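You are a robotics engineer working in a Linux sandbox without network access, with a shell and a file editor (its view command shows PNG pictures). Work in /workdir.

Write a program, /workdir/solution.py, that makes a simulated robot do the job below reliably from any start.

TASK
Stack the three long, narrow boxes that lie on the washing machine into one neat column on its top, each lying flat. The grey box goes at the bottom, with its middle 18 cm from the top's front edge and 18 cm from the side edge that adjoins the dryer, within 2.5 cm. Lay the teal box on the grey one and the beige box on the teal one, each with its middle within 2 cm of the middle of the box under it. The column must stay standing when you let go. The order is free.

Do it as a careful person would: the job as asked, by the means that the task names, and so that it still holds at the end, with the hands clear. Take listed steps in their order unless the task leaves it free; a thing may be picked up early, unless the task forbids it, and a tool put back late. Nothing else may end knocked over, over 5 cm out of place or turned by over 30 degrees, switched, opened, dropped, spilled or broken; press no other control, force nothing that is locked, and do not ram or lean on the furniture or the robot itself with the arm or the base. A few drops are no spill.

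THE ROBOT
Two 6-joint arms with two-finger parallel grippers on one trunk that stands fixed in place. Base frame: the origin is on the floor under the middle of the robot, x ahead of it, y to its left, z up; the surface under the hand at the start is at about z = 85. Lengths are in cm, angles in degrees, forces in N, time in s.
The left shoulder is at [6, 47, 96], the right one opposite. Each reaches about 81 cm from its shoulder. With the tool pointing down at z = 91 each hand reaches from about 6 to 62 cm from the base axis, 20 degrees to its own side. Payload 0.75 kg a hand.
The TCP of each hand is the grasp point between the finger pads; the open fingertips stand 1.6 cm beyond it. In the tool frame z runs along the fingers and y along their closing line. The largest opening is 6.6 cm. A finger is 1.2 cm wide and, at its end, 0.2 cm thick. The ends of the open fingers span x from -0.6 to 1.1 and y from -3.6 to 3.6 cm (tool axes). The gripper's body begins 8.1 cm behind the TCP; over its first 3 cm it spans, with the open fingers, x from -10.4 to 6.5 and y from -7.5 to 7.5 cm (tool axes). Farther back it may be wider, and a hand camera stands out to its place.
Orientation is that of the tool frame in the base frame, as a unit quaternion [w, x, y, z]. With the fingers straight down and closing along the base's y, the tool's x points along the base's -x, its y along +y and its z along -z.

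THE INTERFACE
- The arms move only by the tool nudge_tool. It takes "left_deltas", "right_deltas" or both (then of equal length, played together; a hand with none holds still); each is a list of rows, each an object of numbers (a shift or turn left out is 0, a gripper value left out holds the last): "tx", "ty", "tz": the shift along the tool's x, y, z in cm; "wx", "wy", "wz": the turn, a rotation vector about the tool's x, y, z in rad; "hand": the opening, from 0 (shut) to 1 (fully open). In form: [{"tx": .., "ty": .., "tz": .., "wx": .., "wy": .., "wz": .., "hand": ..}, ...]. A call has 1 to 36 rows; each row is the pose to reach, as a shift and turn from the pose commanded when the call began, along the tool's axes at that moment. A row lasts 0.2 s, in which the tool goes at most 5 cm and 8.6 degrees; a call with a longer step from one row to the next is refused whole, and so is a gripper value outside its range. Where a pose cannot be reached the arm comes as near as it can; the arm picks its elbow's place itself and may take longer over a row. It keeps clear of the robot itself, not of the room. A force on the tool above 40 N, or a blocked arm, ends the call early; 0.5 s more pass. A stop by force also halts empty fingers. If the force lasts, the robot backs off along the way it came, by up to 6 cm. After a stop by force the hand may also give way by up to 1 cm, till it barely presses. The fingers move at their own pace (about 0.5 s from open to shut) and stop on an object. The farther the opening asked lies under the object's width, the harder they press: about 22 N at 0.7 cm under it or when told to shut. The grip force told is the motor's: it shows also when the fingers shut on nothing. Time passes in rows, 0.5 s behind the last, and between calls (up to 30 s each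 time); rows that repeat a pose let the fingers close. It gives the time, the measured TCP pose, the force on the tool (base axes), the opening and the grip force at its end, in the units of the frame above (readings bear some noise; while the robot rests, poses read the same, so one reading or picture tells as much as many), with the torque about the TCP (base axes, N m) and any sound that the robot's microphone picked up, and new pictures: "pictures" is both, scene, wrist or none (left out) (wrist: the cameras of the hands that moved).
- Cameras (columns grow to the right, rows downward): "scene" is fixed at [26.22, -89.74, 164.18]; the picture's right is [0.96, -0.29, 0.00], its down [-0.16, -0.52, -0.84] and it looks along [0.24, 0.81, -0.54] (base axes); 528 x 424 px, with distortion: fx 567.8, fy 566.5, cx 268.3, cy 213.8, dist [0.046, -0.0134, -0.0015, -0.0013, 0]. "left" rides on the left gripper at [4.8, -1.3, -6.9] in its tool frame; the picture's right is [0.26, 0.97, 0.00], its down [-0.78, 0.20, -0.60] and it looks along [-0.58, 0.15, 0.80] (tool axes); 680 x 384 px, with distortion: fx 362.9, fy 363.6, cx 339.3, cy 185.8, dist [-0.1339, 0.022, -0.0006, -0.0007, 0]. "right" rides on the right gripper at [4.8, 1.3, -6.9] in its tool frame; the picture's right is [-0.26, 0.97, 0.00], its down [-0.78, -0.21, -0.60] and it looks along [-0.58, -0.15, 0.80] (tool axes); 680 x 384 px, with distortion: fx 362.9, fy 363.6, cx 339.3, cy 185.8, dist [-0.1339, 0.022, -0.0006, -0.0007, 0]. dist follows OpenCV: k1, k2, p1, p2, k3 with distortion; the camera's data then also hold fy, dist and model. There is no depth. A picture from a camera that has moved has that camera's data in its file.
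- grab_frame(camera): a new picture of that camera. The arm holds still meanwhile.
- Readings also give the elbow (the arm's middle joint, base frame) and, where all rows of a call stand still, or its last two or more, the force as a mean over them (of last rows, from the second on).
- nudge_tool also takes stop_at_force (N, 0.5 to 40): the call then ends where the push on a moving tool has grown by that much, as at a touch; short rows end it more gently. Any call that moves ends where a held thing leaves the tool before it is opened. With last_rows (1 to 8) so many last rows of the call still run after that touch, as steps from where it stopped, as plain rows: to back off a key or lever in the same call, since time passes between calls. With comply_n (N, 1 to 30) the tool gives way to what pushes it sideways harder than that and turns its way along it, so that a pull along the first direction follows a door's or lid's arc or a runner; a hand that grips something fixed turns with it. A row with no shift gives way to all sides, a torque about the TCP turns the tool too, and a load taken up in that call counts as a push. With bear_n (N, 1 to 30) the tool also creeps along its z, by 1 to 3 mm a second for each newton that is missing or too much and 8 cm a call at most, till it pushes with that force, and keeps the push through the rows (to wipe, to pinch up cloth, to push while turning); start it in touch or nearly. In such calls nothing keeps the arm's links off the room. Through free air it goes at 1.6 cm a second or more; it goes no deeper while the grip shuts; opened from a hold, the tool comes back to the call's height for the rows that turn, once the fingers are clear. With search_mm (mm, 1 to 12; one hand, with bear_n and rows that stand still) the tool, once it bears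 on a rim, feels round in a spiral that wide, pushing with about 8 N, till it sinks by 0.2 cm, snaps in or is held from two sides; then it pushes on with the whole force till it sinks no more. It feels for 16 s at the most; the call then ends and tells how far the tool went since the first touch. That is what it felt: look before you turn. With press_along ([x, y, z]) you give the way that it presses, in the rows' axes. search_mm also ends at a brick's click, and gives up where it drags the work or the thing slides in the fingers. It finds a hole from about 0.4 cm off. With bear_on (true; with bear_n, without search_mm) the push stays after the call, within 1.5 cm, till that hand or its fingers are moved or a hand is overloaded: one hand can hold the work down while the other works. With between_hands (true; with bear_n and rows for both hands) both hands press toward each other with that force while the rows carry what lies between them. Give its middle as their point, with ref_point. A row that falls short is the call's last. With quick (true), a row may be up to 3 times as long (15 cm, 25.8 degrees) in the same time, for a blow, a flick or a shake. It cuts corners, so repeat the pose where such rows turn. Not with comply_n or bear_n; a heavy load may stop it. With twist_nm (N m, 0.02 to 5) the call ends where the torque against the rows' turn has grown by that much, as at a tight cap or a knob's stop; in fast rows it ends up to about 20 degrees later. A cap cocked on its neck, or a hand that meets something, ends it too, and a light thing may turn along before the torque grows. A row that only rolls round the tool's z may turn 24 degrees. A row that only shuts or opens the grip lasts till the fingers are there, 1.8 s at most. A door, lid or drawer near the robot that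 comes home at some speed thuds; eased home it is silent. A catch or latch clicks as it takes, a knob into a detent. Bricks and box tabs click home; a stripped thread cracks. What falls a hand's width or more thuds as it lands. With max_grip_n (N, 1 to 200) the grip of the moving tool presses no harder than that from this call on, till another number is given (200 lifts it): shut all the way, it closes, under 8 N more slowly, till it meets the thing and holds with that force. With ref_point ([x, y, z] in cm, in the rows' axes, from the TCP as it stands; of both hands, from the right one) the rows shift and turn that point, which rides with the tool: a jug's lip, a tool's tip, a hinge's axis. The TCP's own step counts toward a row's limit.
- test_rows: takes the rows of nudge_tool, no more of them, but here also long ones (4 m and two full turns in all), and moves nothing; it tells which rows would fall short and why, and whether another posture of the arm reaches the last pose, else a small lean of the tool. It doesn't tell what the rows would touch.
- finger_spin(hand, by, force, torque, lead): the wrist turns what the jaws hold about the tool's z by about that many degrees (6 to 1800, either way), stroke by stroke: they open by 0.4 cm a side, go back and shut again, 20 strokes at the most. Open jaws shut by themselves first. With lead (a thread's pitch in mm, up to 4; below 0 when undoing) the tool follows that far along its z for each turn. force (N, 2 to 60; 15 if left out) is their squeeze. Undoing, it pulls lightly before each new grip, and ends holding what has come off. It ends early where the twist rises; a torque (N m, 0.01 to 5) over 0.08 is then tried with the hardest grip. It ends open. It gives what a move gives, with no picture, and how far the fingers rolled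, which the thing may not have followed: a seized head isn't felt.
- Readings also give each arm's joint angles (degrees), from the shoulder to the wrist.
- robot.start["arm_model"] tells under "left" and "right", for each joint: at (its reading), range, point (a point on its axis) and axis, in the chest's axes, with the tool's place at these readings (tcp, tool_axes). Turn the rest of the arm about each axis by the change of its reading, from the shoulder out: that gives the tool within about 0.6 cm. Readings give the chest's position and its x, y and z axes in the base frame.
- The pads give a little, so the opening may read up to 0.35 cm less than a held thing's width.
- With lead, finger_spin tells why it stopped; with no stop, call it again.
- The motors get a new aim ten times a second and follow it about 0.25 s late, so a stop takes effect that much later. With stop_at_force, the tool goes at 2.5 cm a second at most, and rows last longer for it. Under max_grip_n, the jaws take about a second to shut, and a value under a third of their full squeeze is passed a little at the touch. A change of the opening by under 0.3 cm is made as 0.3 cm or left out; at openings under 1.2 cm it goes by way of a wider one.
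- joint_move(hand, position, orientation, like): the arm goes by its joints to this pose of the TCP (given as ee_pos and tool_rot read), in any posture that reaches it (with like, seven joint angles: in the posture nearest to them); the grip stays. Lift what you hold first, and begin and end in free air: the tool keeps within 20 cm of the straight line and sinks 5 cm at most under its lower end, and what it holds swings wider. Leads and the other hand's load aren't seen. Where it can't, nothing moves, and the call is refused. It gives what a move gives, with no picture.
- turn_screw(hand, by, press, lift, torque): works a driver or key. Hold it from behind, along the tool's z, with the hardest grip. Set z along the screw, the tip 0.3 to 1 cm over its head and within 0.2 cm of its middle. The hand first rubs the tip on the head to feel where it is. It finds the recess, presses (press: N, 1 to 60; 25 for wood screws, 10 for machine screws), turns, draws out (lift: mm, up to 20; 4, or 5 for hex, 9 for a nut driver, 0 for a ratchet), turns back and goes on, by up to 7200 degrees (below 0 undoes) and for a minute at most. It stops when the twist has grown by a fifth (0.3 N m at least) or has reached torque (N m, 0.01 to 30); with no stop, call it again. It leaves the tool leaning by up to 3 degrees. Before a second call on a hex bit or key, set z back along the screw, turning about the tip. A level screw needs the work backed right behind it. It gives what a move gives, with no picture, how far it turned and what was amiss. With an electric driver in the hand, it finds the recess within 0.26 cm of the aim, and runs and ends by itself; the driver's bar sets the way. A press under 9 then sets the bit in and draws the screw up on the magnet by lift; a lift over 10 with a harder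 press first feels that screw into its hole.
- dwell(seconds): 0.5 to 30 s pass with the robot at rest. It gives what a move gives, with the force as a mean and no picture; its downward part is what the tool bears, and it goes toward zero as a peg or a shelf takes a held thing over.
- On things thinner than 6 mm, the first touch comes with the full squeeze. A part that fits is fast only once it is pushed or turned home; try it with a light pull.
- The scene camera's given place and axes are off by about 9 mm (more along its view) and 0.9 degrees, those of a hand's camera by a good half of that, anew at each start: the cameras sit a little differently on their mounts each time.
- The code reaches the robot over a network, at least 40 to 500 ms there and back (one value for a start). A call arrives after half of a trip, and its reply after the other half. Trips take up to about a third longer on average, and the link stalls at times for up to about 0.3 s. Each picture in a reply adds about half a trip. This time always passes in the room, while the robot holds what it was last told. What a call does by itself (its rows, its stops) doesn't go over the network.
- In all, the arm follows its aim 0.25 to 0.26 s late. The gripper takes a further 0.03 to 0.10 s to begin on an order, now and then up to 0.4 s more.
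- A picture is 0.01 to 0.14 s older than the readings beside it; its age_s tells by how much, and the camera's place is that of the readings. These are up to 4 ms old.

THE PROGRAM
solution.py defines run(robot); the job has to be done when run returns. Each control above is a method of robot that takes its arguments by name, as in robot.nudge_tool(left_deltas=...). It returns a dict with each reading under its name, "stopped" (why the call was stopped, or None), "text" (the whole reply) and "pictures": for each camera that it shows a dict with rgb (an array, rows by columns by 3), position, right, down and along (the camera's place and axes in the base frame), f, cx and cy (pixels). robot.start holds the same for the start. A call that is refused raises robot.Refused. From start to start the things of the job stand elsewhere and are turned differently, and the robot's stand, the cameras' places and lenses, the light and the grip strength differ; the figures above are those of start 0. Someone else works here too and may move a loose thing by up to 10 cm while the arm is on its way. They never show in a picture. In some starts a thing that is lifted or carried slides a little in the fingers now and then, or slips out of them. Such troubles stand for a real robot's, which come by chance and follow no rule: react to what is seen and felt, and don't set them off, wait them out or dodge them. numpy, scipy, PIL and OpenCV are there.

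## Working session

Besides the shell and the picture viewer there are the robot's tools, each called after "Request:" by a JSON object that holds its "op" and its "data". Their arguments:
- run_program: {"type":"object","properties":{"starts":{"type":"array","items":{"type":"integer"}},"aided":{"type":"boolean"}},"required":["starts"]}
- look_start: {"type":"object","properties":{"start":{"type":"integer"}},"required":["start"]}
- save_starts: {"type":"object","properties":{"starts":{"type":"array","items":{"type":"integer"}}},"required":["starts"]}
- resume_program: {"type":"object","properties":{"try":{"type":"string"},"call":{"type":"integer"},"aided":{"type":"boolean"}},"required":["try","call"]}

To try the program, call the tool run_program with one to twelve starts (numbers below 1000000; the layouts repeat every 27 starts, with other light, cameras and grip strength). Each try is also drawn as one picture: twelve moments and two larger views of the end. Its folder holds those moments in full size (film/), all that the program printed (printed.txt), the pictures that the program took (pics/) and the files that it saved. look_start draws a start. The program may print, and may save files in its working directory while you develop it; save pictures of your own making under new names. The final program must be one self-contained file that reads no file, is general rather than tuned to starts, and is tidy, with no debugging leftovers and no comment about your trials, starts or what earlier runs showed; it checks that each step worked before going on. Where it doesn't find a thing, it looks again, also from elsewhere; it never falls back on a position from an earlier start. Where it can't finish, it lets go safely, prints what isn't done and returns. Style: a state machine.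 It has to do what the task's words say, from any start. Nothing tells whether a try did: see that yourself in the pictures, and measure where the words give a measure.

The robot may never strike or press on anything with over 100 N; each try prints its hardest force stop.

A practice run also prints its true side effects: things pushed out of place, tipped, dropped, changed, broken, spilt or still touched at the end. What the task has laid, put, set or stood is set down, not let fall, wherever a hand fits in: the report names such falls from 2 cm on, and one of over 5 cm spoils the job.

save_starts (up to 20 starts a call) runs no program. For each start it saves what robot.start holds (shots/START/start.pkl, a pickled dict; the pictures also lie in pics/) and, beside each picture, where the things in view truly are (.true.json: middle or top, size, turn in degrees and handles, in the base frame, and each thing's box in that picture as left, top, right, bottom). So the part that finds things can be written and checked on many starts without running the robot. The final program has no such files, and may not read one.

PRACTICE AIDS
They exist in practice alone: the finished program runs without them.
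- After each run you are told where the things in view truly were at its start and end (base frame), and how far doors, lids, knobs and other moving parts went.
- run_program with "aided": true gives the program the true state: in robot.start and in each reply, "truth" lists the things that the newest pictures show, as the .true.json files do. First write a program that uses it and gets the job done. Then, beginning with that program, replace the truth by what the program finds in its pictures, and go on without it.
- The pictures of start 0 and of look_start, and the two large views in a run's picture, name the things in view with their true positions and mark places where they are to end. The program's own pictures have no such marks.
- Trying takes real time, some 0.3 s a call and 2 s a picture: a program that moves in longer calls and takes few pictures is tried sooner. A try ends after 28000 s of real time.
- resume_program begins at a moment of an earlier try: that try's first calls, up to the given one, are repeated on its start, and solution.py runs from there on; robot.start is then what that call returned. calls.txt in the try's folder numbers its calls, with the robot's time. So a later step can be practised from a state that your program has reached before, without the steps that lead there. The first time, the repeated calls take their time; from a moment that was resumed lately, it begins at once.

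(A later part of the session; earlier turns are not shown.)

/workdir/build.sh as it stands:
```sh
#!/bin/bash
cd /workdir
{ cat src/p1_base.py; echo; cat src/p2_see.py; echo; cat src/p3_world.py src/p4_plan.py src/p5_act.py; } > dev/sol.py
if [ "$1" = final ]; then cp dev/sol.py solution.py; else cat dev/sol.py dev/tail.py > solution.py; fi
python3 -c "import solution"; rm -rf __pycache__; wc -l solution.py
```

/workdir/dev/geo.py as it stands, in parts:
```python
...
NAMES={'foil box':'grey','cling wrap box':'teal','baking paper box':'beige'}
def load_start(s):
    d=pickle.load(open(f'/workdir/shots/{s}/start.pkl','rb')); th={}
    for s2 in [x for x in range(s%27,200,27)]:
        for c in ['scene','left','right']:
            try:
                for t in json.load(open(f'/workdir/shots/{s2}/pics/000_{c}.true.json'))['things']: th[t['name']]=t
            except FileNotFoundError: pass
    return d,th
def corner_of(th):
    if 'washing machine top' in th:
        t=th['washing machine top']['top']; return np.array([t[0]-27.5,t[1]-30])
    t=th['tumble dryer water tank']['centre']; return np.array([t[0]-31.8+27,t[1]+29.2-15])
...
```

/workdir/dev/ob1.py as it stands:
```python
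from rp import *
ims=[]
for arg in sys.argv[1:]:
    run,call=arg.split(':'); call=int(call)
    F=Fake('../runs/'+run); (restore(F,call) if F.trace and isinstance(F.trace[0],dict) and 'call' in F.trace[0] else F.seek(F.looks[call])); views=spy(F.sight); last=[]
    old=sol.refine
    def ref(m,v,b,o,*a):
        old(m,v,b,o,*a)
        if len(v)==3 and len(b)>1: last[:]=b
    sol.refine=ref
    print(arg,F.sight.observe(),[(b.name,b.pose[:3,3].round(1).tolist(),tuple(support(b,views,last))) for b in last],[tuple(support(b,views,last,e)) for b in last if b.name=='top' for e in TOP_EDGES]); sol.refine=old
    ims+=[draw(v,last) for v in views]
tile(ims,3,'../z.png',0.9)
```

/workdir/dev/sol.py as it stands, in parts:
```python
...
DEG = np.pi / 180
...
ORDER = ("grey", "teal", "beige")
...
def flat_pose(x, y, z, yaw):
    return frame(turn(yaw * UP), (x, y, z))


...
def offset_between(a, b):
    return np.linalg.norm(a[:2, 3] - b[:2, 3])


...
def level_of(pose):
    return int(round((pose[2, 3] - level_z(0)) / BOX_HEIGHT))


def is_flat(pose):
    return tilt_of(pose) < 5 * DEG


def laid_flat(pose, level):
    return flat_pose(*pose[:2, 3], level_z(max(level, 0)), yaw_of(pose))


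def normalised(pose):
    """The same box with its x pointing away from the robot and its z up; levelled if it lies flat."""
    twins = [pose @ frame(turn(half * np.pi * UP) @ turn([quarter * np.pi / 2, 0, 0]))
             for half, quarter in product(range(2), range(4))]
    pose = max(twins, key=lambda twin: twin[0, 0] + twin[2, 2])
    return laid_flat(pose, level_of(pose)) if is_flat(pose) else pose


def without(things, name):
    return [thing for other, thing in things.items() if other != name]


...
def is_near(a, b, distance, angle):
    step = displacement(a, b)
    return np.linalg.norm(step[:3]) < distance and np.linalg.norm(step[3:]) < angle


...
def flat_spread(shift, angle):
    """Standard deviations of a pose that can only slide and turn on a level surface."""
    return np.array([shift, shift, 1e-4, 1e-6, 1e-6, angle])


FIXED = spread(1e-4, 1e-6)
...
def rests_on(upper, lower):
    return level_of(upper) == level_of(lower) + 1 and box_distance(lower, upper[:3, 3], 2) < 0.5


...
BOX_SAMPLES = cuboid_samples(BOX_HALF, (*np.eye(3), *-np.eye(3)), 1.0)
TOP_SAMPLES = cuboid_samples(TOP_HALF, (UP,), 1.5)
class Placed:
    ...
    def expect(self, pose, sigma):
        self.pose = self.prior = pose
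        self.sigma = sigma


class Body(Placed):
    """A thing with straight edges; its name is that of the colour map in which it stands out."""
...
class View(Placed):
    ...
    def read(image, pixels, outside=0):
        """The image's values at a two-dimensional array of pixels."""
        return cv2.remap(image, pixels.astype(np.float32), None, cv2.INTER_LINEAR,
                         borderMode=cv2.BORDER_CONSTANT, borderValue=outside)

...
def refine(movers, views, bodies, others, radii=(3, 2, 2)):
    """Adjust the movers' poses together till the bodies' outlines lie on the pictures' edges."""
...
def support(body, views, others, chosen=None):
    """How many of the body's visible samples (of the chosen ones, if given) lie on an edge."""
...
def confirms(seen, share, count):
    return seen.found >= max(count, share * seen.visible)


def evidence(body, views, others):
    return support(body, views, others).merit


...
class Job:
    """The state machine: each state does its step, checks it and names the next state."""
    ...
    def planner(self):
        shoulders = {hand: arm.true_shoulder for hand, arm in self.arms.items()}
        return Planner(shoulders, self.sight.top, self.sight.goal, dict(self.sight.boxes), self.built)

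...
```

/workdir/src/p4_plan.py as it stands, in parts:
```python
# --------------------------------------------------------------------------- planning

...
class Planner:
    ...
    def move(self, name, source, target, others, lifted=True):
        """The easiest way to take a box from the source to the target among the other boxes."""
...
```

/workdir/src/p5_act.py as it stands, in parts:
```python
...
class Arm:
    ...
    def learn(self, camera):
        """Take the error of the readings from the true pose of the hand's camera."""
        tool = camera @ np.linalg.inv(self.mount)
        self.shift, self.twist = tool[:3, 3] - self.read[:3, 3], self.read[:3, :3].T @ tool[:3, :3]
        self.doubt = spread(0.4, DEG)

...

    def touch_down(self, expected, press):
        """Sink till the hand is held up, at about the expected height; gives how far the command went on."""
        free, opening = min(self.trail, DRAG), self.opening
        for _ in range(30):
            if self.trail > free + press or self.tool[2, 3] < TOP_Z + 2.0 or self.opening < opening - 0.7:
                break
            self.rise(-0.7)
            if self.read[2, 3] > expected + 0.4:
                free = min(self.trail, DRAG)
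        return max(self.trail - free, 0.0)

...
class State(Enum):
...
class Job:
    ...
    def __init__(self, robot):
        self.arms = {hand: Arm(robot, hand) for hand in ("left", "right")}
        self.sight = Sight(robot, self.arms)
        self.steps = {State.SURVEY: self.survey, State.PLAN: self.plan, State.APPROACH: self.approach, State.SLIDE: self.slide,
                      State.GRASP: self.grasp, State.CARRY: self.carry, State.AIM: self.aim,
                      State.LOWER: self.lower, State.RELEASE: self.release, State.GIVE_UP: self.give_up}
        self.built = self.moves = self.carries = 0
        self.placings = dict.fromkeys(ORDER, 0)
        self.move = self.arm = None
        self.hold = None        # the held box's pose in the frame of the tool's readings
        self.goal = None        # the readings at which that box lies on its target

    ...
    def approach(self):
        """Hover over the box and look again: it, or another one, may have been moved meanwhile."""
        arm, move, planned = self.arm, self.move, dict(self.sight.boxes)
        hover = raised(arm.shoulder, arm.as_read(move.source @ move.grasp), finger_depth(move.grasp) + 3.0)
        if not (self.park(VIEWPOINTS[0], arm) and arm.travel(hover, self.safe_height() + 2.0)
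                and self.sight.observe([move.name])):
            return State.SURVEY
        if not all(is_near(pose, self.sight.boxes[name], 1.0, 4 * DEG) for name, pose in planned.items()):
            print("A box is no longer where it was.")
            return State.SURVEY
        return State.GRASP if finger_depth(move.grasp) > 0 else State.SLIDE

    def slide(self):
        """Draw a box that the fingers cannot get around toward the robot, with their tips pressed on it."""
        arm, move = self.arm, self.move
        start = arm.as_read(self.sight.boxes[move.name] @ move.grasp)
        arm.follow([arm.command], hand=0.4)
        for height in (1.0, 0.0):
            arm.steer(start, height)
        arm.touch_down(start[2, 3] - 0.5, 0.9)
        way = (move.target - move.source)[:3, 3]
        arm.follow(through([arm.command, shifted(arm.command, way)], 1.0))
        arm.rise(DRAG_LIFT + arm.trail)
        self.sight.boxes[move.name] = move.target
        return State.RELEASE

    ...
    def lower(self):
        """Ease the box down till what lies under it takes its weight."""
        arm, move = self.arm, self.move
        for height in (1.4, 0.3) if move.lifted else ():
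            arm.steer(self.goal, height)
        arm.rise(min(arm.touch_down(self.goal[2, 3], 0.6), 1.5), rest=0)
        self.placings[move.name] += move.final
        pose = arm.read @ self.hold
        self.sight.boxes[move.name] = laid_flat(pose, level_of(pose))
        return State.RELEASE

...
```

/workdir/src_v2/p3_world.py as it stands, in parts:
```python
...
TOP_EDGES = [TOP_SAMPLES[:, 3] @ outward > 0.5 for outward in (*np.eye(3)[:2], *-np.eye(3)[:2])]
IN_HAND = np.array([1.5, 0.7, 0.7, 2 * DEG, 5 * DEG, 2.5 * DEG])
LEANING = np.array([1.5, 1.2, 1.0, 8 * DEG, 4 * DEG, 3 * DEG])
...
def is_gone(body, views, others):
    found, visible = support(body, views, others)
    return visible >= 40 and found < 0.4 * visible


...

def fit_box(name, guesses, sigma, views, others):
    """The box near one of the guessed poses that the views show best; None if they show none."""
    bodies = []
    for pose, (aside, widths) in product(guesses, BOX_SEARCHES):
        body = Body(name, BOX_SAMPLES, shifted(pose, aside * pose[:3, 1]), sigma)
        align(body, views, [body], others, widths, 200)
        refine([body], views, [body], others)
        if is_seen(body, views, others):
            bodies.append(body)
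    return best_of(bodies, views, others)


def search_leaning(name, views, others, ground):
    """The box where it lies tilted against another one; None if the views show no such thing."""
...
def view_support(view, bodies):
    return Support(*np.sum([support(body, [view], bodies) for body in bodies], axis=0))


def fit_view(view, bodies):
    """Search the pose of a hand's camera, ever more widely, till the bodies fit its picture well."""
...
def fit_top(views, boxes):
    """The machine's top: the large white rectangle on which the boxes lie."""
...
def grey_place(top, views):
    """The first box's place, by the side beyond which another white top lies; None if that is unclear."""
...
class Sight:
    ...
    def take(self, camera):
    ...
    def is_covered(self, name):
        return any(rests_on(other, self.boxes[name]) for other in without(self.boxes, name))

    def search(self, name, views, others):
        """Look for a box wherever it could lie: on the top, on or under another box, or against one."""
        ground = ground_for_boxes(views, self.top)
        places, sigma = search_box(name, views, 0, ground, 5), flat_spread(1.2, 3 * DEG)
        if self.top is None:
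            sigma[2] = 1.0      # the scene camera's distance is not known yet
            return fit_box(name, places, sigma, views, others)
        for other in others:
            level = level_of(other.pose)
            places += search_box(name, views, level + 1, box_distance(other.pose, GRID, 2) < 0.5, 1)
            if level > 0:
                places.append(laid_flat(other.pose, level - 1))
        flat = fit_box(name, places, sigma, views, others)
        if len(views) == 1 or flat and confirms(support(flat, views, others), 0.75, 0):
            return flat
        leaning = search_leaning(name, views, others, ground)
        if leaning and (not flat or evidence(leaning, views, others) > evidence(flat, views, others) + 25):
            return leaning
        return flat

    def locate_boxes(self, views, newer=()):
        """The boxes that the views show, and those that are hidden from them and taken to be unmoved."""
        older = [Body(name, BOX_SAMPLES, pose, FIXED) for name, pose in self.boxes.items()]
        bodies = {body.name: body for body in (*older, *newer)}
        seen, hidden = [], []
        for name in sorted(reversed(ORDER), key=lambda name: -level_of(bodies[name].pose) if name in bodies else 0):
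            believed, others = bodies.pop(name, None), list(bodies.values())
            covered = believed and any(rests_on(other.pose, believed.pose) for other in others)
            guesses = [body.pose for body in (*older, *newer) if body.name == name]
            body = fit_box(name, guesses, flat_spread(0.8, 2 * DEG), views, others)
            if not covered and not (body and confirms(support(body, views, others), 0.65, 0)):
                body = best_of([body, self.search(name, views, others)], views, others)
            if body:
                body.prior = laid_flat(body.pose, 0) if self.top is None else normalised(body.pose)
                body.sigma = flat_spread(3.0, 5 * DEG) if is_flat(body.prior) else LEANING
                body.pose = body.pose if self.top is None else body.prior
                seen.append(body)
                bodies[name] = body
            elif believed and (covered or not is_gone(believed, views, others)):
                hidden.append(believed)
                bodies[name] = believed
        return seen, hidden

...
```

```bash
cd /workdir && python3 dev/lg.py 013_start21 9 60 | grep -v "0s \(left\|right\)" | cut -c1-150 | head -45; cat runs/013_start2?/trace.txt | grep -E "SURVEY|APPROACH ->" | grep -v "RELEASE" | cut -c1-160
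```

```text
10 23s l n3 cmd [46.8  34.79 94.82] read-cmd [-0.   -0.03 -0.17] [ 0.83  0.15 -0.07] op 2.63 F [ 4. -3.  5.] sp 20.4  
11 24s l n3 cmd [46.64 34.56 93.29] read-cmd [0.05 0.13 0.07] [ 0.7  -0.05  0.15] op 2.63 F [ 1. -2.  6.] sp 21.0  
12 25s l n3 cmd [46.59 34.39 92.04] read-cmd [ 0.06  0.28 -0.01] [ 0.57 -0.22  0.36] op 2.63 F [ 3. -0.  7.] sp 21.5  
13 26s l n3 cmd [46.59 34.39 91.34] read-cmd [0.13 0.23 0.58] [ 0.53 -0.81  0.01] op 2.66 F [ 2. -1. 16.] sp 21.7  
14 27s l n3 cmd [46.59 34.39 90.64] read-cmd [0.38 0.14 1.25] [ 0.37 -1.74 -0.26] op 2.63 F [-2.  0. 20.] sp 22.0  
15 30s l n11 cmd [38.58 38.38 90.64] read-cmd [ 1.26 -0.15  1.29] [ 0.18 -3.05 -0.99] op 2.59 F [14. -6. 16.] sp 30.1  
16 32s l n9 cmd [38.58 38.38 94.93] read-cmd [-0.21  0.37 -1.12] [1.28 1.65 0.14] op 2.63 F [ -0.  -0. -10.] sp 28.0  SLIDE
17 34s l n4 cmd [38.58 38.38 94.93] read-cmd [-0.17  0.34 -1.06] [1.38 1.43 0.27] op 6.59 F [ 1.  1. -8.] sp 28.0  RELEASE
18 39s l n20 cmd [ 16.  21. 120.] read-cmd [ 0.03  0.1  -0.76] [ 1.24  0.02 -0.09] op 6.59 F [  0.   8. -12.] sp 12.1  
19 0s scene g[44.4, 38.8, 87.5]y0t0 t[54.3, -3.5, 87.5]y0t0 b[49.1, 17.1, 87.5]y0t0 
22 45s r n21 cmd [42.45 -4.14 94.28] read-cmd [0.08 0.26 0.82] [ 0.61 -0.12  0.07] op 6.59 F [3. 5. 6.] sp 6.5  
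23 0s scene g[44.4, 38.8, 87.5]y0t0 t[60.3, -2.2, 87.5]y0t0 b[49.1, 17.1, 87.5]y0t0 
26 52s r n22 cmd [ 14. -25. 118.] read-cmd [-0.02 -0.   -0.37] [-0.52 -0.32 -0.4 ] op 6.59 F [ 1.  3. -5.] sp 13.3  
27 0s scene g[44.4, 38.8, 87.5]y0t0 t[62.7, -1.8, 87.5]y0t0 b[49.1, 17.1, 87.5]y0t0 
30 58s l n19 cmd [43.19 16.84 94.68] read-cmd [-0.03  0.2  -0.29] [ 1.02 -0.21 -0.15] op 6.59 F [ 2. -3.  6.] sp 14.1  
31 0s scene g[44.4, 38.8, 87.5]y0t0 t[62.7, -1.8, 87.5]y0t0 b[49.1, 17.1, 87.5]y0t0 
34 62s l n3 cmd [43.19 16.84 94.68] read-cmd [-0.03  0.33 -0.56] [0.85 0.13 0.05] op 2.81 F [-6.  5. -1.] sp 14.1  
35 63s l n2 cmd [43.13 16.08 93.81] read-cmd [ 0.18  0.39 -0.25] [ 1.07 -0.41  0.36] op 2.81 F [ 1. -1.  5.] sp 14.3  
36 64s l n3 cmd [43.07 16.04 92.51] read-cmd [ 0.07  0.19 -0.05] [ 0.91 -0.24  0.11] op 2.81 F [ 1. -4.  5.] sp 14.7  
37 66s l n3 cmd [43.07 16.04 91.81] read-cmd [0.05 0.16 0.26] [ 0.6  -0.36 -0.07] op 2.56 F [ 0. -3. 11.] sp 14.9  
38 67s l n3 cmd [43.07 16.04 91.11] read-cmd [0.17 0.02 0.93] [ 0.29 -0.84 -0.23] op 2.56 F [-1. -2. 18.] sp 15.1  
39 70s l n10 cmd [37.08 12.02 91.11] read-cmd [1.43 0.48 1.01] [ 0.02 -2.24  0.08] op 2.56 F [14. -4. 17.] sp 15.8  
40 72s l n8 cmd [37.08 12.02 95.12] read-cmd [-0.2   0.6  -2.31] [ 2.89  1.18 -0.  ] op 2.52 F [-1.  1. -8.] sp 14.4  SLIDE
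41 74s l n4 cmd [37.08 12.02 95.12] read-cmd [-0.2   0.52 -2.14] [2.75 1.29 0.09] op 6.59 F [ 1. -2. -6.] sp 14.4  RELEASE
42 78s l n18 cmd [ 16.  21. 120.] read-cmd [-0.24 -0.69 -1.1 ] [ 2.42 -0.23  0.38] op 6.59 F [ 2. -2. -7.] sp 12.1  
43 0s scene g[44.4, 38.8, 87.5]y0t0 t[62.7, -1.8, 87.5]y0t0 b[43.4, 13.6, 87.5]y0t0 
46 84s l n20 cmd [38.83 38.61 94.67] read-cmd [0.18 0.02 0.19] [ 0.91 -0.32 -0.05] op 6.59 F [ 1. -1.  6.] sp 28.1  
47 0s scene g[44.4, 38.8, 87.5]y0t0 t[62.7, -1.8, 87.5]y0t0 b[43.4, 13.6, 87.5]y0t0 
50 88s l n3 cmd [38.83 38.61 94.67] read-cmd [ 0.21  0.15 -0.05] [ 0.97 -0.2   0.19] op 2.66 F [-2.  3.  1.] sp 28.1  
51 89s l n3 cmd [38.46 38.36 93.18] read-cmd [0.2  0.13 0.29] [ 1.07 -0.17  0.04] op 2.66 F [ 2. -2.  7.] sp 29.0  
52 90s l n3 cmd [38.46 38.38 91.84] read-cmd [0.2  0.12 0.33] [ 0.74 -0.34 -0.29] op 2.66 F [ 2. -1.  7.] sp 29.7  
53 92s l n3 cmd [38.46 38.38 91.14] read-cmd [0.36 0.12 0.75] [ 0.6  -1.15 -0.08] op 2.66 F [-2. -0. 18.] sp 30.0  
54 93s l n3 cmd [38.46 38.38 90.44] read-cmd [0.57 0.05 1.4 ] [ 0.41 -2.21 -0.22] op 2.66 F [-3. -2. 30.] sp 30.3  
55 95s l n8 cmd [34.47 34.38 90.44] read-cmd [1.49 0.25 1.49] [ 0.25 -3.39 -0.48] op 2.66 F [16.  0. 20.] sp 32.1  
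56 97s l n9 cmd [34.47 34.38 94.93] read-cmd [-0.38  0.51 -0.96] [1.78 1.07 0.24] op 2.66 F [  0.   1. -10.] sp 29.7  SLIDE
57 99s l n4 cmd [34.47 34.38 94.93] read-cmd [-0.36  0.48 -0.91] [1.69 1.07 0.11] op 6.55 F [ 3. -1. -7.] sp 29.7  RELEASE
58 103s l n18 cmd [ 16.  21. 120.] read-cmd [-0.07  0.16 -0.58] [1.22 0.02 0.02] op 6.55 F [ -1.   8. -13.] sp 12.1  
59 0s scene g[40.2, 35.2, 87.5]y0t0 t[62.7, -1.8, 87.5]y0t0 b[43.4, 13.6, 87.5]y0t0 
5 SURVEY -> PLAN 3.3s  b(49.3,16.6,L0,0)e[0.2,-0.5] t(54.6,-4.1,L0,0)e[0.3,-0.6] g(52.6,34.5,L0,0)e[0.2,-0.4]
9 APPROACH -> SLIDE 1.6s  b(49.4,16.7,L0,-0)e[0.3,-0.4] t(54.6,-4.0,L0,0)e[0.3,-0.5] g(52.6,34.4,L0,-0)e[0.2,-0.5]
21 SURVEY -> PLAN 1.3s  b(49.4,16.6,L0,0)e[0.3,-0.5] t(54.6,-4.1,L0,-0)e[0.3,-0.6] g(44.6,38.4,L0,0)e[0.2,-0.4]
25 APPROACH -> SURVEY 1.8s  b(49.4,16.6,L0,0)e[0.3,-0.5] t(60.3,-2.7,L0,-0)e[-2.4,-0.9] g(44.6,38.3,L0,0)e[0.2,-0.5]
29 SURVEY -> PLAN 1.3s  b(49.3,16.6,L0,0)e[0.2,-0.5] t(63.0,-2.4,L0,0)e[0.3,-0.6] g(44.6,38.4,L0,0)e[0.2,-0.4]
33 APPROACH -> SLIDE 1.3s  b(49.4,16.6,L0,-0)e[0.3,-0.5] t(62.9,-2.3,L0,0)e[0.2,-0.5] g(44.6,38.4,L0,0)e[0.2,-0.4]
45 SURVEY -> PLAN 1.2s  b(43.7,13.1,L0,0)e[0.3,-0.5] t(63.0,-2.4,L0,0)e[0.3,-0.6] g(44.6,38.4,L0,0)e[0.2,-0.4]
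49 APPROACH -> SLIDE 1.2s  b(43.7,13.2,L0,-0)e[0.3,-0.4] t(62.9,-2.3,L0,0)e[0.2,-0.5] g(44.6,38.3,L0,-0)e[0.2,-0.5]
61 SURVEY -> PLAN 3.1s  b(43.7,13.1,L0,0)e[0.3,-0.5] t(63.0,-2.3,L0,0)e[0.3,-0.5] g(40.4,34.8,L0,0)e[0.2,-0.4]
5 SURVEY -> PLAN 3.2s  b(51.7,13.8,L0,-0)e[0.6,-0.2] t(52.7,-10.5,L0,-0)e[0.4,-0.3] g(51.8,27.1,L0,-1)e[0.6,-0.1]
9 APPROACH -> SLIDE 1.2s  b(51.7,13.8,L0,-1)e[0.6,-0.2] t(52.7,-10.5,L0,-0)e[0.4,-0.3] g(51.7,27.1,L0,-1)e[0.5,-0.1]
21 SURVEY -> PLAN 1.2s  b(51.7,13.8,L0,-1)e[0.6,-0.2] t(52.7,-10.5,L0,-0)e[0.4,-0.3] g(43.9,31.4,L0,-1)e[0.6,0.0]
25 APPROACH -> SURVEY 2.8s  b(51.7,13.8,L0,-0)e[0.6,-0.2] t(60.2,-12.0,L0,-0)e[0.3,-0.4] g(43.9,31.4,L0,-1)e[0.6,0.0]
29 SURVEY -> PLAN 1.5s  b(51.7,13.8,L0,-0)e[0.6,-0.2] t(60.3,-12.0,L0,-0)e[0.4,-0.4] g(43.9,31.4,L0,-1)e[0.6,0.0]
33 APPROACH -> SLIDE 1.3s  b(51.7,13.8,L0,-1)e[0.6,-0.2] t(60.3,-12.0,L0,-0)e[0.4,-0.4] g(43.9,31.5,L0,-1)e[0.6,0.1]
45 SURVEY -> PLAN 1.2s  b(46.1,10.5,L0,0)e[0.5,-0.1] t(60.3,-12.0,L0,-0)e[0.4,-0.4] g(43.9,31.4,L0,-1)e[0.6,0.0]
49 APPROACH -> SLIDE 1.2s  b(46.1,10.5,L0,0)e[0.5,-0.1] t(60.3,-12.0,L0,-0)e[0.4,-0.4] g(43.9,31.4,L0,-1)e[0.6,0.0]
61 SURVEY -> PLAN 1.3s  b(46.1,10.5,L0,0)e[0.5,-0.1] t(60.3,-12.0,L0,-0)e[0.4,-0.4] g(39.9,27.9,L0,-0)e[0.6,-0.0]
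```

```bash
cd /workdir && sed -i 's/arm.touch_down(start\[2, 3\] - 0.5, 0.9)/arm.touch_down(start[2, 3] - 0.5)/; s/arm.touch_down(self.goal\[2, 3\], 0.6)/arm.touch_down(self.goal[2, 3])/; s/def touch_down(self, expected, press):/def touch_down(self, expected):/; s/self.trail > free + press/self.trail > free + 0.6/' src/p5_act.py && ./build.sh && grep -E "^(45|49|53|57) " runs/011_start16/trace.txt | cut -c1-170; cd dev; OMP_NUM_THREADS=1 python3 ob1.py 011_start16:47 011_start16:55
```

```text
1376 solution.py
45 SURVEY -> PLAN 5.8s  b(48.3,16.0,L0,-1)e[0.2,-0.5] t(40.4,-3.9,L0,-0)e[0.1,-0.6] g(45.3,7.4,L0,-1)e[0.3,-0.4]
45 PLAN -> APPROACH 0.2s left beige -> (45.1,20.4,L0,-0) p33 o-0.0 e2.2
49 APPROACH -> SURVEY 10.9s  b(48.2,15.3,L0,-0)e[0.1,-1.2] t(40.4,-3.6,L0,-0)e[0.1,-0.3] g(45.7,11.6,L0,-1)e[0.7,3.8]
53 SURVEY -> PLAN 8.4s  b(48.3,15.9,L0,-0)e[0.2,-0.6] t(40.4,-3.9,L0,-0)e[0.1,-0.6] g(45.2,7.3,L0,-1)e[0.2,-0.5]
53 PLAN -> APPROACH 0.2s left beige -> (45.1,20.4,L0,-0) p33 o-0.0 e2.2
57 APPROACH -> GRASP 11.6s  b(48.4,16.1,L0,0)e[0.3,-0.4] t(40.5,-3.7,L0,-0)e[0.2,-0.4] g(45.3,7.6,L0,-1)e[0.3,-0.2]
011_start16:47 True [('grey', [45.7, 11.6, 87.5], (75, 131)), ('beige', [48.2, 15.3, 87.5], (80, 146)), ('teal', [40.4, -3.6, 87.5], (97, 135)), ('top', [54.6, 19.4, 85.0], (185, 205))] [(100, 100), (7, 19), (28, 33), (50, 53)]
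011_start16:55 True [('grey', [45.3, 7.6, 87.5], (90, 133)), ('beige', [48.4, 16.1, 87.5], (94, 149)), ('teal', [40.5, -3.7, 87.5], (100, 123)), ('top', [54.6, 19.4, 85.0], (189, 207))] [(99, 100), (9, 21), (31, 33), (50, 53)]
```

View /workdir/z.png

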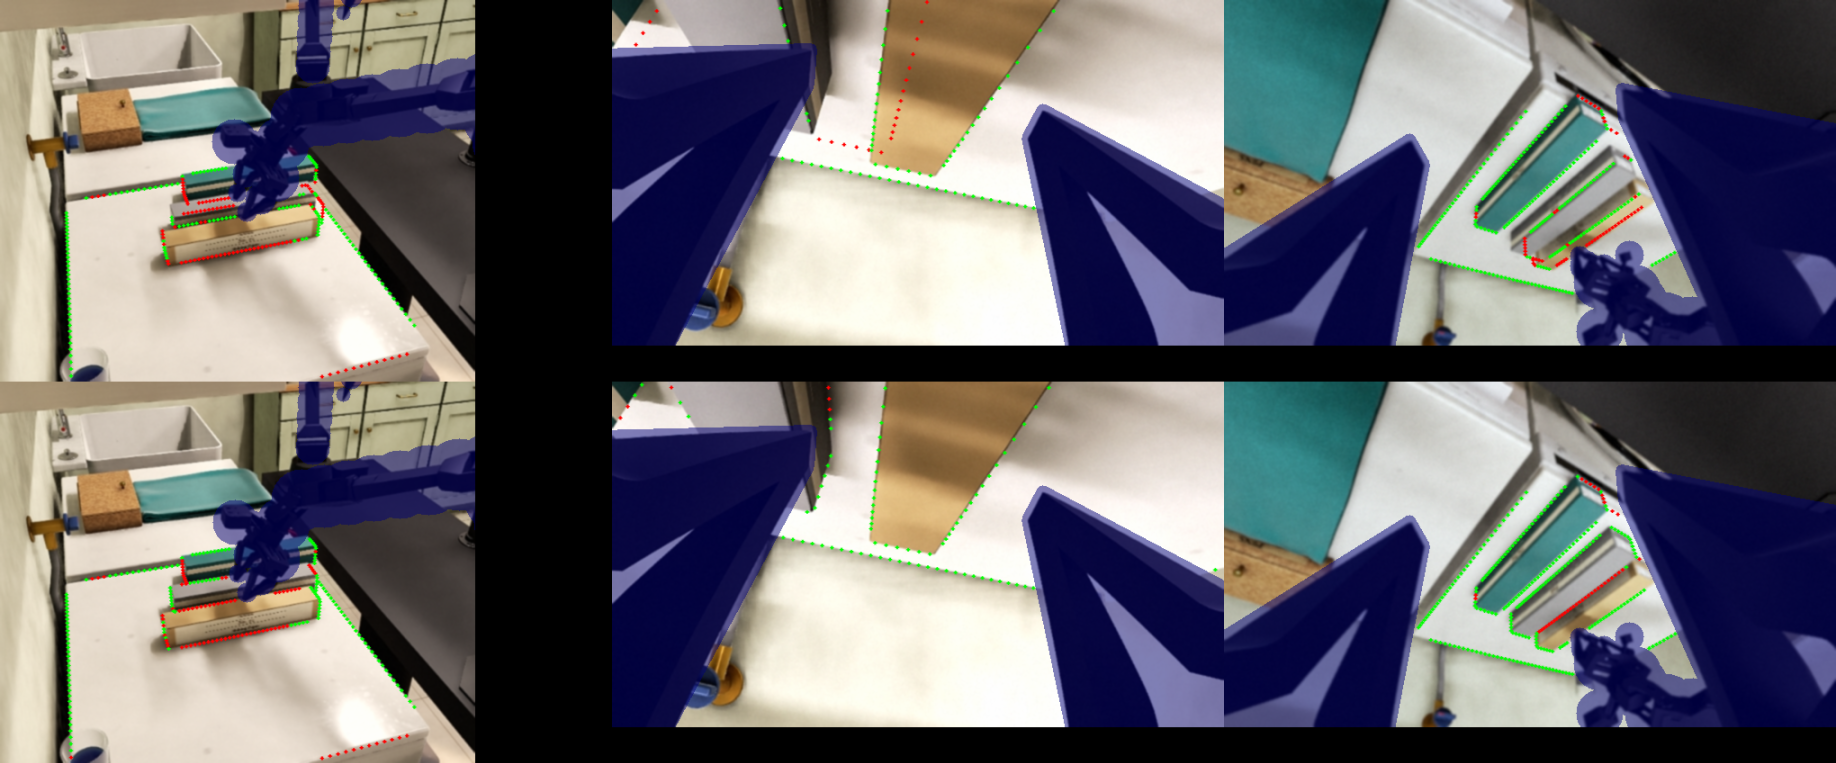

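```bash
cd /workdir && python3 - <<'EOF'
p='src/p3_world.py'; s=open(p).read()
a=s.index("    def locate_boxes(self"); b=s.index("# --------------------------------------------------------------------------- planning") if "- planning" in s else len(s)
s=s[:a]+'''    def believed(self):
        return [Body(name, BOX_SAMPLES, pose, FIXED) for name, pose in self.boxes.items()]

    def locate_boxes(self, views, believed):
        """The boxes that the views show, and those that are hidden from them and taken to be unmoved."""
        bodies, seen, hidden = {body.name: body for body in believed}, [], []
        levels = {name: level_of(body.pose) for name, body in bodies.items()}
        for name in sorted(reversed(ORDER), key=lambda name: -levels.get(name, 0)):
            old, others = bodies.pop(name, None), list(bodies.values())
            covered = old and any(rests_on(other.pose, old.pose) for other in others)
            body = old and fit_box(name, [old.pose], flat_spread(0.8, 2 * DEG), views, others)
            if not covered and not (body and confirms(support(body, views, others), 0.65, 0)):
                body = better_of(body, self.search(name, views, others), 10, views, others)
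            if body:
                seen.append(body)
                bodies[name] = body
            elif old and (covered or not is_gone(old, views, others)):
                hidden.append(old)
                bodies[name] = old
        return seen, hidden

    def discover(self, views):
        """Find the boxes, the top and the scene camera's true pose; tells whether that worked."""
        scene, *hands = views
        boxes = []
        for shown in ([scene], views):
            boxes, _ = self.locate_boxes(shown, boxes)
            if not boxes:
                return False
            for box in boxes:
                box.prior, box.sigma = laid_flat(box.pose, 0), flat_spread(3.0, 5 * DEG)
            refine(shown + boxes, shown, boxes, boxes, (6, 4, 3))
            for view in hands:
                fit_view(view, boxes)
            refine(views + boxes, views, boxes, boxes, (4, 3, 2))
        if len(boxes) < len(ORDER):
            return False
        top = fit_top(views, boxes)
        self.settle(views, boxes + [top], [])
        goal = grey_place(top.pose, views)
        if goal is None or not all(confirms(support(top, views, boxes, edge), 0.4, 12) for edge in TOP_EDGES):
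            return False
        self.scene_camera, self.top, self.goal = scene.pose, top.pose, goal
        self.accept(hands, boxes, [top])
        return True

    def track(self, views, needed):
        """Find the boxes again; tells whether the needed ones were seen and no other one is lost."""
        hands, top = views[1:], Body("top", TOP_SAMPLES, self.top, FIXED)
        for view in hands:
            fit_view(view, self.believed() + [top])
        seen, hidden = self.locate_boxes(views, self.believed())
        for box in seen:
            pose = normalised(box.pose)
            box.expect(pose, flat_spread(3.0, 5 * DEG) if is_flat(pose) else LEANING)
        self.settle(views, seen, hidden + [top])
        self.accept(hands, seen, hidden + [top])
        return (len(seen + hidden) == len(ORDER)
                and all(box.name not in needed or self.is_covered(box.name) for box in hidden))

    @staticmethod
    def settle(views, loose, fixed):
        """Fit the cameras and the loose bodies to one another."""
        bodies = loose + fixed
        for view in views[1:]:
            fit_view(view, bodies)
        refine(views + loose, views, bodies, bodies, (5, 4, 3, 2, 2))

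    def accept(self, hands, boxes, others):
        """Keep the poses of these boxes, and of the hands whose pictures fit."""
        self.boxes.update({box.name: normalised(box.pose) for box in boxes})
        for view in hands:
            if confirms(view_support(view, boxes + others), 0.45, 30):
                self.arms[view.name].learn(view.pose)

    def observe(self, needed=ORDER):
        """Look with all cameras; tells whether the needed boxes are found."""
        views = [self.take(camera) for camera in ("scene", *self.arms)]
        return self.discover(views) if self.top is None else self.track(views, needed)

    def watch_held(self, name, expected, hand):
        """The pose of a held box as the other two cameras show it, and whether another box has moved."""
        views = [self.take(camera) for camera in ("scene", *self.arms) if camera != hand]
        lying = [body for body in self.believed() if body.name != name]
        held = fit_box(name, [expected], IN_HAND, views, lying) or Body(name, BOX_SAMPLES, expected, FIXED)
        moved = False
        for old in lying:
            others = [held] + [body for body in lying if body is not old]
            if self.is_covered(old.name) or fit_box(old.name, [old.pose], flat_spread(0.4, DEG), views, others):
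                continue
            new = better_of(old, self.search(old.name, views, others), 30, views, others)
            if confirms(support(new, views, others), 0.6, 45) and offset_between(new.pose, old.pose) > 2.0:
                self.boxes[old.name], moved = normalised(new.pose), True
        return held.pose, moved


'''+s[b:]
s=s.replace('''        leaning = search_leaning(name, views, others, ground)
        if leaning and (not flat or evidence(leaning, views, others) > evidence(flat, views, others) + 25):
            return leaning
        return flat
''','''        return better_of(flat, search_leaning(name, views, others, ground), 25, views, others)
''')
s=s.replace("if len(views) == 1 or flat and confirms(support(flat, views, others), 0.75, 0):","if flat and confirms(support(flat, views, others), 0.75, 0):")
s=s.replace('''def fit_box(name''','''def better_of(usual, rival, margin, views, others):
    """The usual body, unless there is none or the views speak for its rival by this margin."""
    if usual and rival and evidence(rival, views, others) < evidence(usual, views, others) + margin:
        return usual
    return rival or usual


def fit_box(name''')
open(p,'w').write(s)
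p='src/p5_act.py'; s=open(p).read()
s=s.replace('''        if not all(is_near(pose, self.sight.boxes[name], 1.0, 4 * DEG) for name, pose in planned.items()):
            print("A box is no longer where it was.")
            return State.SURVEY
''','''        self.looks += 1
        if not all(is_near(pose, self.sight.boxes[name], self.looks * 1.0, self.looks * 4 * DEG)
                   for name, pose in planned.items()):
            print("A box is no longer where it was.")
            return State.SURVEY
        self.looks = 0
''')
s=s.replace("        self.built = self.moves = self.carries = 0\n","        self.built = self.moves = self.carries = 0\n        self.looks = 0          # from over a box, since the last one that agreed with the survey\n")
open(p,'w').write(s)
EOF
grep -n "planning" src/*.py; ./build.sh; cd dev; export OMP_NUM_THREADS=1; time python3 all.py 011 012 013 010_start5 010_start8 010_start12 009_start3; python3 aim.py 011 012
```

```text
src/p4_plan.py:1:# --------------------------------------------------------------------------- planning
1408 solution.py
011_start13 n9 med [-0.1 -0.3  0.   0.5] t2.5 [] sh0.87 [(0.77, 84, 'l'), (0.78, 18, 's')]
011_start14 n11 med [ 0.  -0.2  0.  -0.4] t1.7 [] sh0.88 [(0.74, 67, 's'), (0.76, 67, 'r')]
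011_start15 n15 med [ 0.3 -0.2  0.  -0.2] t1.9 [] sh0.89 [(0.69, 65, 'l'), (0.77, 88, 'l')]
011_start16 n15 med [ 0.2 -0.5  0.   0. ] t1.7 [] sh0.88 [(0.61, 47, 's'), (0.61, 55, 's')]
011_start17 n10 med [-0.2  0.7  0.   0.3] t1.9 [(92, 'S', True, {'teal': [0.8, 0.3, 0.0, 0.8]})] sh0.86 [(0.67, 74, 's'), (0.72, 52, 's')]
011_start18 n9 med [ 0.5  0.1  0.  -0. ] t1.6 [] sh0.88 [(0.61, 26, 'l'), (0.71, 69, 's')]
011_start19 n9 med [-0.3 -0.6  0.  -0.6] t1.1 [] sh0.92 [(0.8, 90, 'r'), (0.84, 28, 'l')]
011_start20 n9 med [ 0.3  0.   0.  -0.4] t1.3 [] sh0.90 [(0.61, 69, 's'), (0.65, 87, 's')]
012_start13 n11 med [-0.1 -0.3  0.   0.6] t2.9 [] sh0.87 [(0.77, 96, 'l'), (0.79, 96, 'r')]
012_start20 n11 med [ 0.3 -0.   0.  -0.4] t1.8 [] sh0.92 [(0.61, 74, 's'), (0.66, 92, 's')]
013_start21 n9 med [ 0.3 -0.5  0.   0.1] t2.1 [(23, 'A', True, {'teal': [-2.6, -0.4, 0.0, -0.4]})] sh0.90 [(0.84, 59, 'l'), (0.85, 43, 'l')]
013_start22 n9 med [ 0.5 -0.2  0.  -0.5] t1.8 [] sh0.89 [(0.84, 23, 'l'), (0.86, 23, 's')]
010_start5 n11 med [ 0.2 -0.3  0.  -0.3] t1.9 [(106, 'S', True, {'teal': [1.0, -0.2, 0.0, 0.1]})] sh0.92 [(0.75, 106, 's'), (0.79, 106, 'l')]
010_start8 n7 med [-0.1 -0.1  0.  -0.7] t2.7 [] sh0.81 [(0.67, 68, 'l'), (0.7, 29, 'l')]
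010_start12 n17 med [-0.4  0.   0.   0.3] t1.8 [(7, 'A', True, {'teal': [-0.1, -2.6, 0.0, -0.4]})] sh0.87 [(0.44, 7, 'r'), (0.72, 7, 'l')]
009_start3 n9 med [0.3 0.6 0.  0.4] t2.6 [(46, 'S', True, {'teal': [0.1, -0.5, 0.0, -0.1]})] sh0.85 [(0.72, 3, 's'), (0.75, 7, 's')]
011_start13 n3 fp0 [0, 0] maxerr [0.1 0.4 0.1]
011_start14 n4 fp0 [1, 1] maxerr [0.1 0.4 0.5]
011_start15 n4 fp0 [1, 1] maxerr [0.1 0.2 0.5]
011_start16 n4 fp0 [1, 1] maxerr [0.2 0.1 0.2]
011_start17 n4 fp0 [1, 1] maxerr [0.4 0.8 0.5]
011_start18 n3 fp0 [1, 1] maxerr [0.2 0.1 0.2]
011_start19 n4 fp0 [1, 1] maxerr [0.2 0.1 0.2]
011_start20 n4 fp0 [1, 1] maxerr [0.6 0.8 1.5]
012_start13 n3 fp0 [1, 1] maxerr [0.1 0.6 0.2]
012_start20 n3 fp0 [1, 1] maxerr [0.2 0.4 0.1]
real	2m50.645s
user	5m32.579s
sys	0m0.697s
```

```bash
cd /workdir && python3 - <<'EOF'
p='src/p3_world.py'; s=open(p).read()
s=s.replace('''            if not covered and not (body and confirms(support(body, views, others), 0.65, 0)):
                body = better_of(body, self.search(name, views, others), 10, views, others)
            if body:
''','''            if covered:
                body = better_of(old, body, 10, views, others)
            elif not (body and confirms(support(body, views, others), 0.65, 0)):
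                body = better_of(body, self.search(name, views, others), 10, views, others)
            if body and body is not old:
''')
open(p,'w').write(s)
EOF
./build.sh; cd dev; python3 -c "
from geo import *
for s in (23,24,25,26,0,1,2,3,4,6,8,10,17,19): 
    th=load_start(s)[1]; print(s,[th[n]['centre'][:2] for n in NAMES],corner_of(th))"
cat > hook.py <<'EOF'

# ---- experiment: faults put in on purpose
_plan, _lower = Job.plan, Job.lower
def _scenario(job):
    t = [t for t in job.sight.robot.log[3][2]['truth'] + job.sight.robot.log[4][2]['truth'] + job.sight.robot.log[5][2]['truth'] if t['name'] == 'foil box'][0]
    return SCEN[tuple(round(v) for v in t['centre'][:2])]
def _exp(self):
    nxt = _plan(self)
    if not hasattr(self, 'faults'): self.faults = dict(_scenario(self))
    self.drop = False
    if nxt is State.APPROACH and self.move.final and self.move.name in self.faults:
        f = self.faults.pop(self.move.name); print('   FAULT', self.move.name, f)
        if f == 'swap':
            P = self.planner(); self.move = P.move('beige', P.boxes['beige'], self.move.target, without(P.boxes, 'beige')); self.arm = self.arms[self.move.hand]
        else:
            self.move = self.move._replace(target=self.move.target @ flat_pose(f[0], f[1], 0, f[2] * DEG))
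    return nxt
Job.plan = _exp
EOF
```

```text
1410 solution.py
23 [[58.6, 32.2], [56.3, -4.2], [51.0, 16.6]] [ 27. -10.]
24 [[62.9, 32.7], [48.8, -4.8], [52.1, 18.1]] [ 27. -10.]
25 [[50.3, 33.0], [49.3, -6.0], [62.7, 17.3]] [ 27. -10.]
26 [[51.3, 33.7], [58.9, -5.8], [52.8, 16.9]] [ 27. -10.]
0 [[55.2, 26.7], [49.9, -8.2], [50.2, 11.5]] [ 27. -15.]
1 [[49.3, 22.2], [56.9, -14.8], [55.1, 9.7]] [ 27. -20.]
2 [[55.6, 33.7], [51.5, -5.3], [60.4, 22.0]] [ 27. -10.]
3 [[55.5, 33.9], [60.3, -4.8], [54.3, 19.0]] [ 27. -10.]
4 [[57.9, 33.5], [51.2, -6.9], [50.3, 18.7]] [ 27. -10.]
6 [[50.7, 32.4], [52.2, -6.4], [60.6, 22.0]] [ 27. -10.]
8 [[58.6, 22.0], [62.1, -13.9], [51.2, 11.6]] [ 27. -20.]
10 [[48.5, 23.1], [62.1, -13.0], [50.1, 9.1]] [ 27. -20.]
17 [[50.8, 26.5], [56.4, -10.0], [55.9, 17.7]] [ 27. -15.]
19 [[59.0, 36.5], [49.4, 0.2], [59.4, 26.1]] [27. -5.]
```

```bash
cd /workdir && cat dev/hook.py >> solution.py && cat >> solution.py <<'EOF'
SCEN = {(59, 32): {'grey': (0, 2.2, 0), 'teal': (0, 1.6, 0), 'beige': (-2.5, 0, 0)},
        (63, 33): {'teal': (0, 3.2, 0)},
        (50, 33): {'teal': (-2, 5.5, 35)},
        (51, 34): {'teal': 'swap'},
        (56, 34): {'beige': (0, -3.2, 0)}}
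EOF
```

```text
(no output)
```

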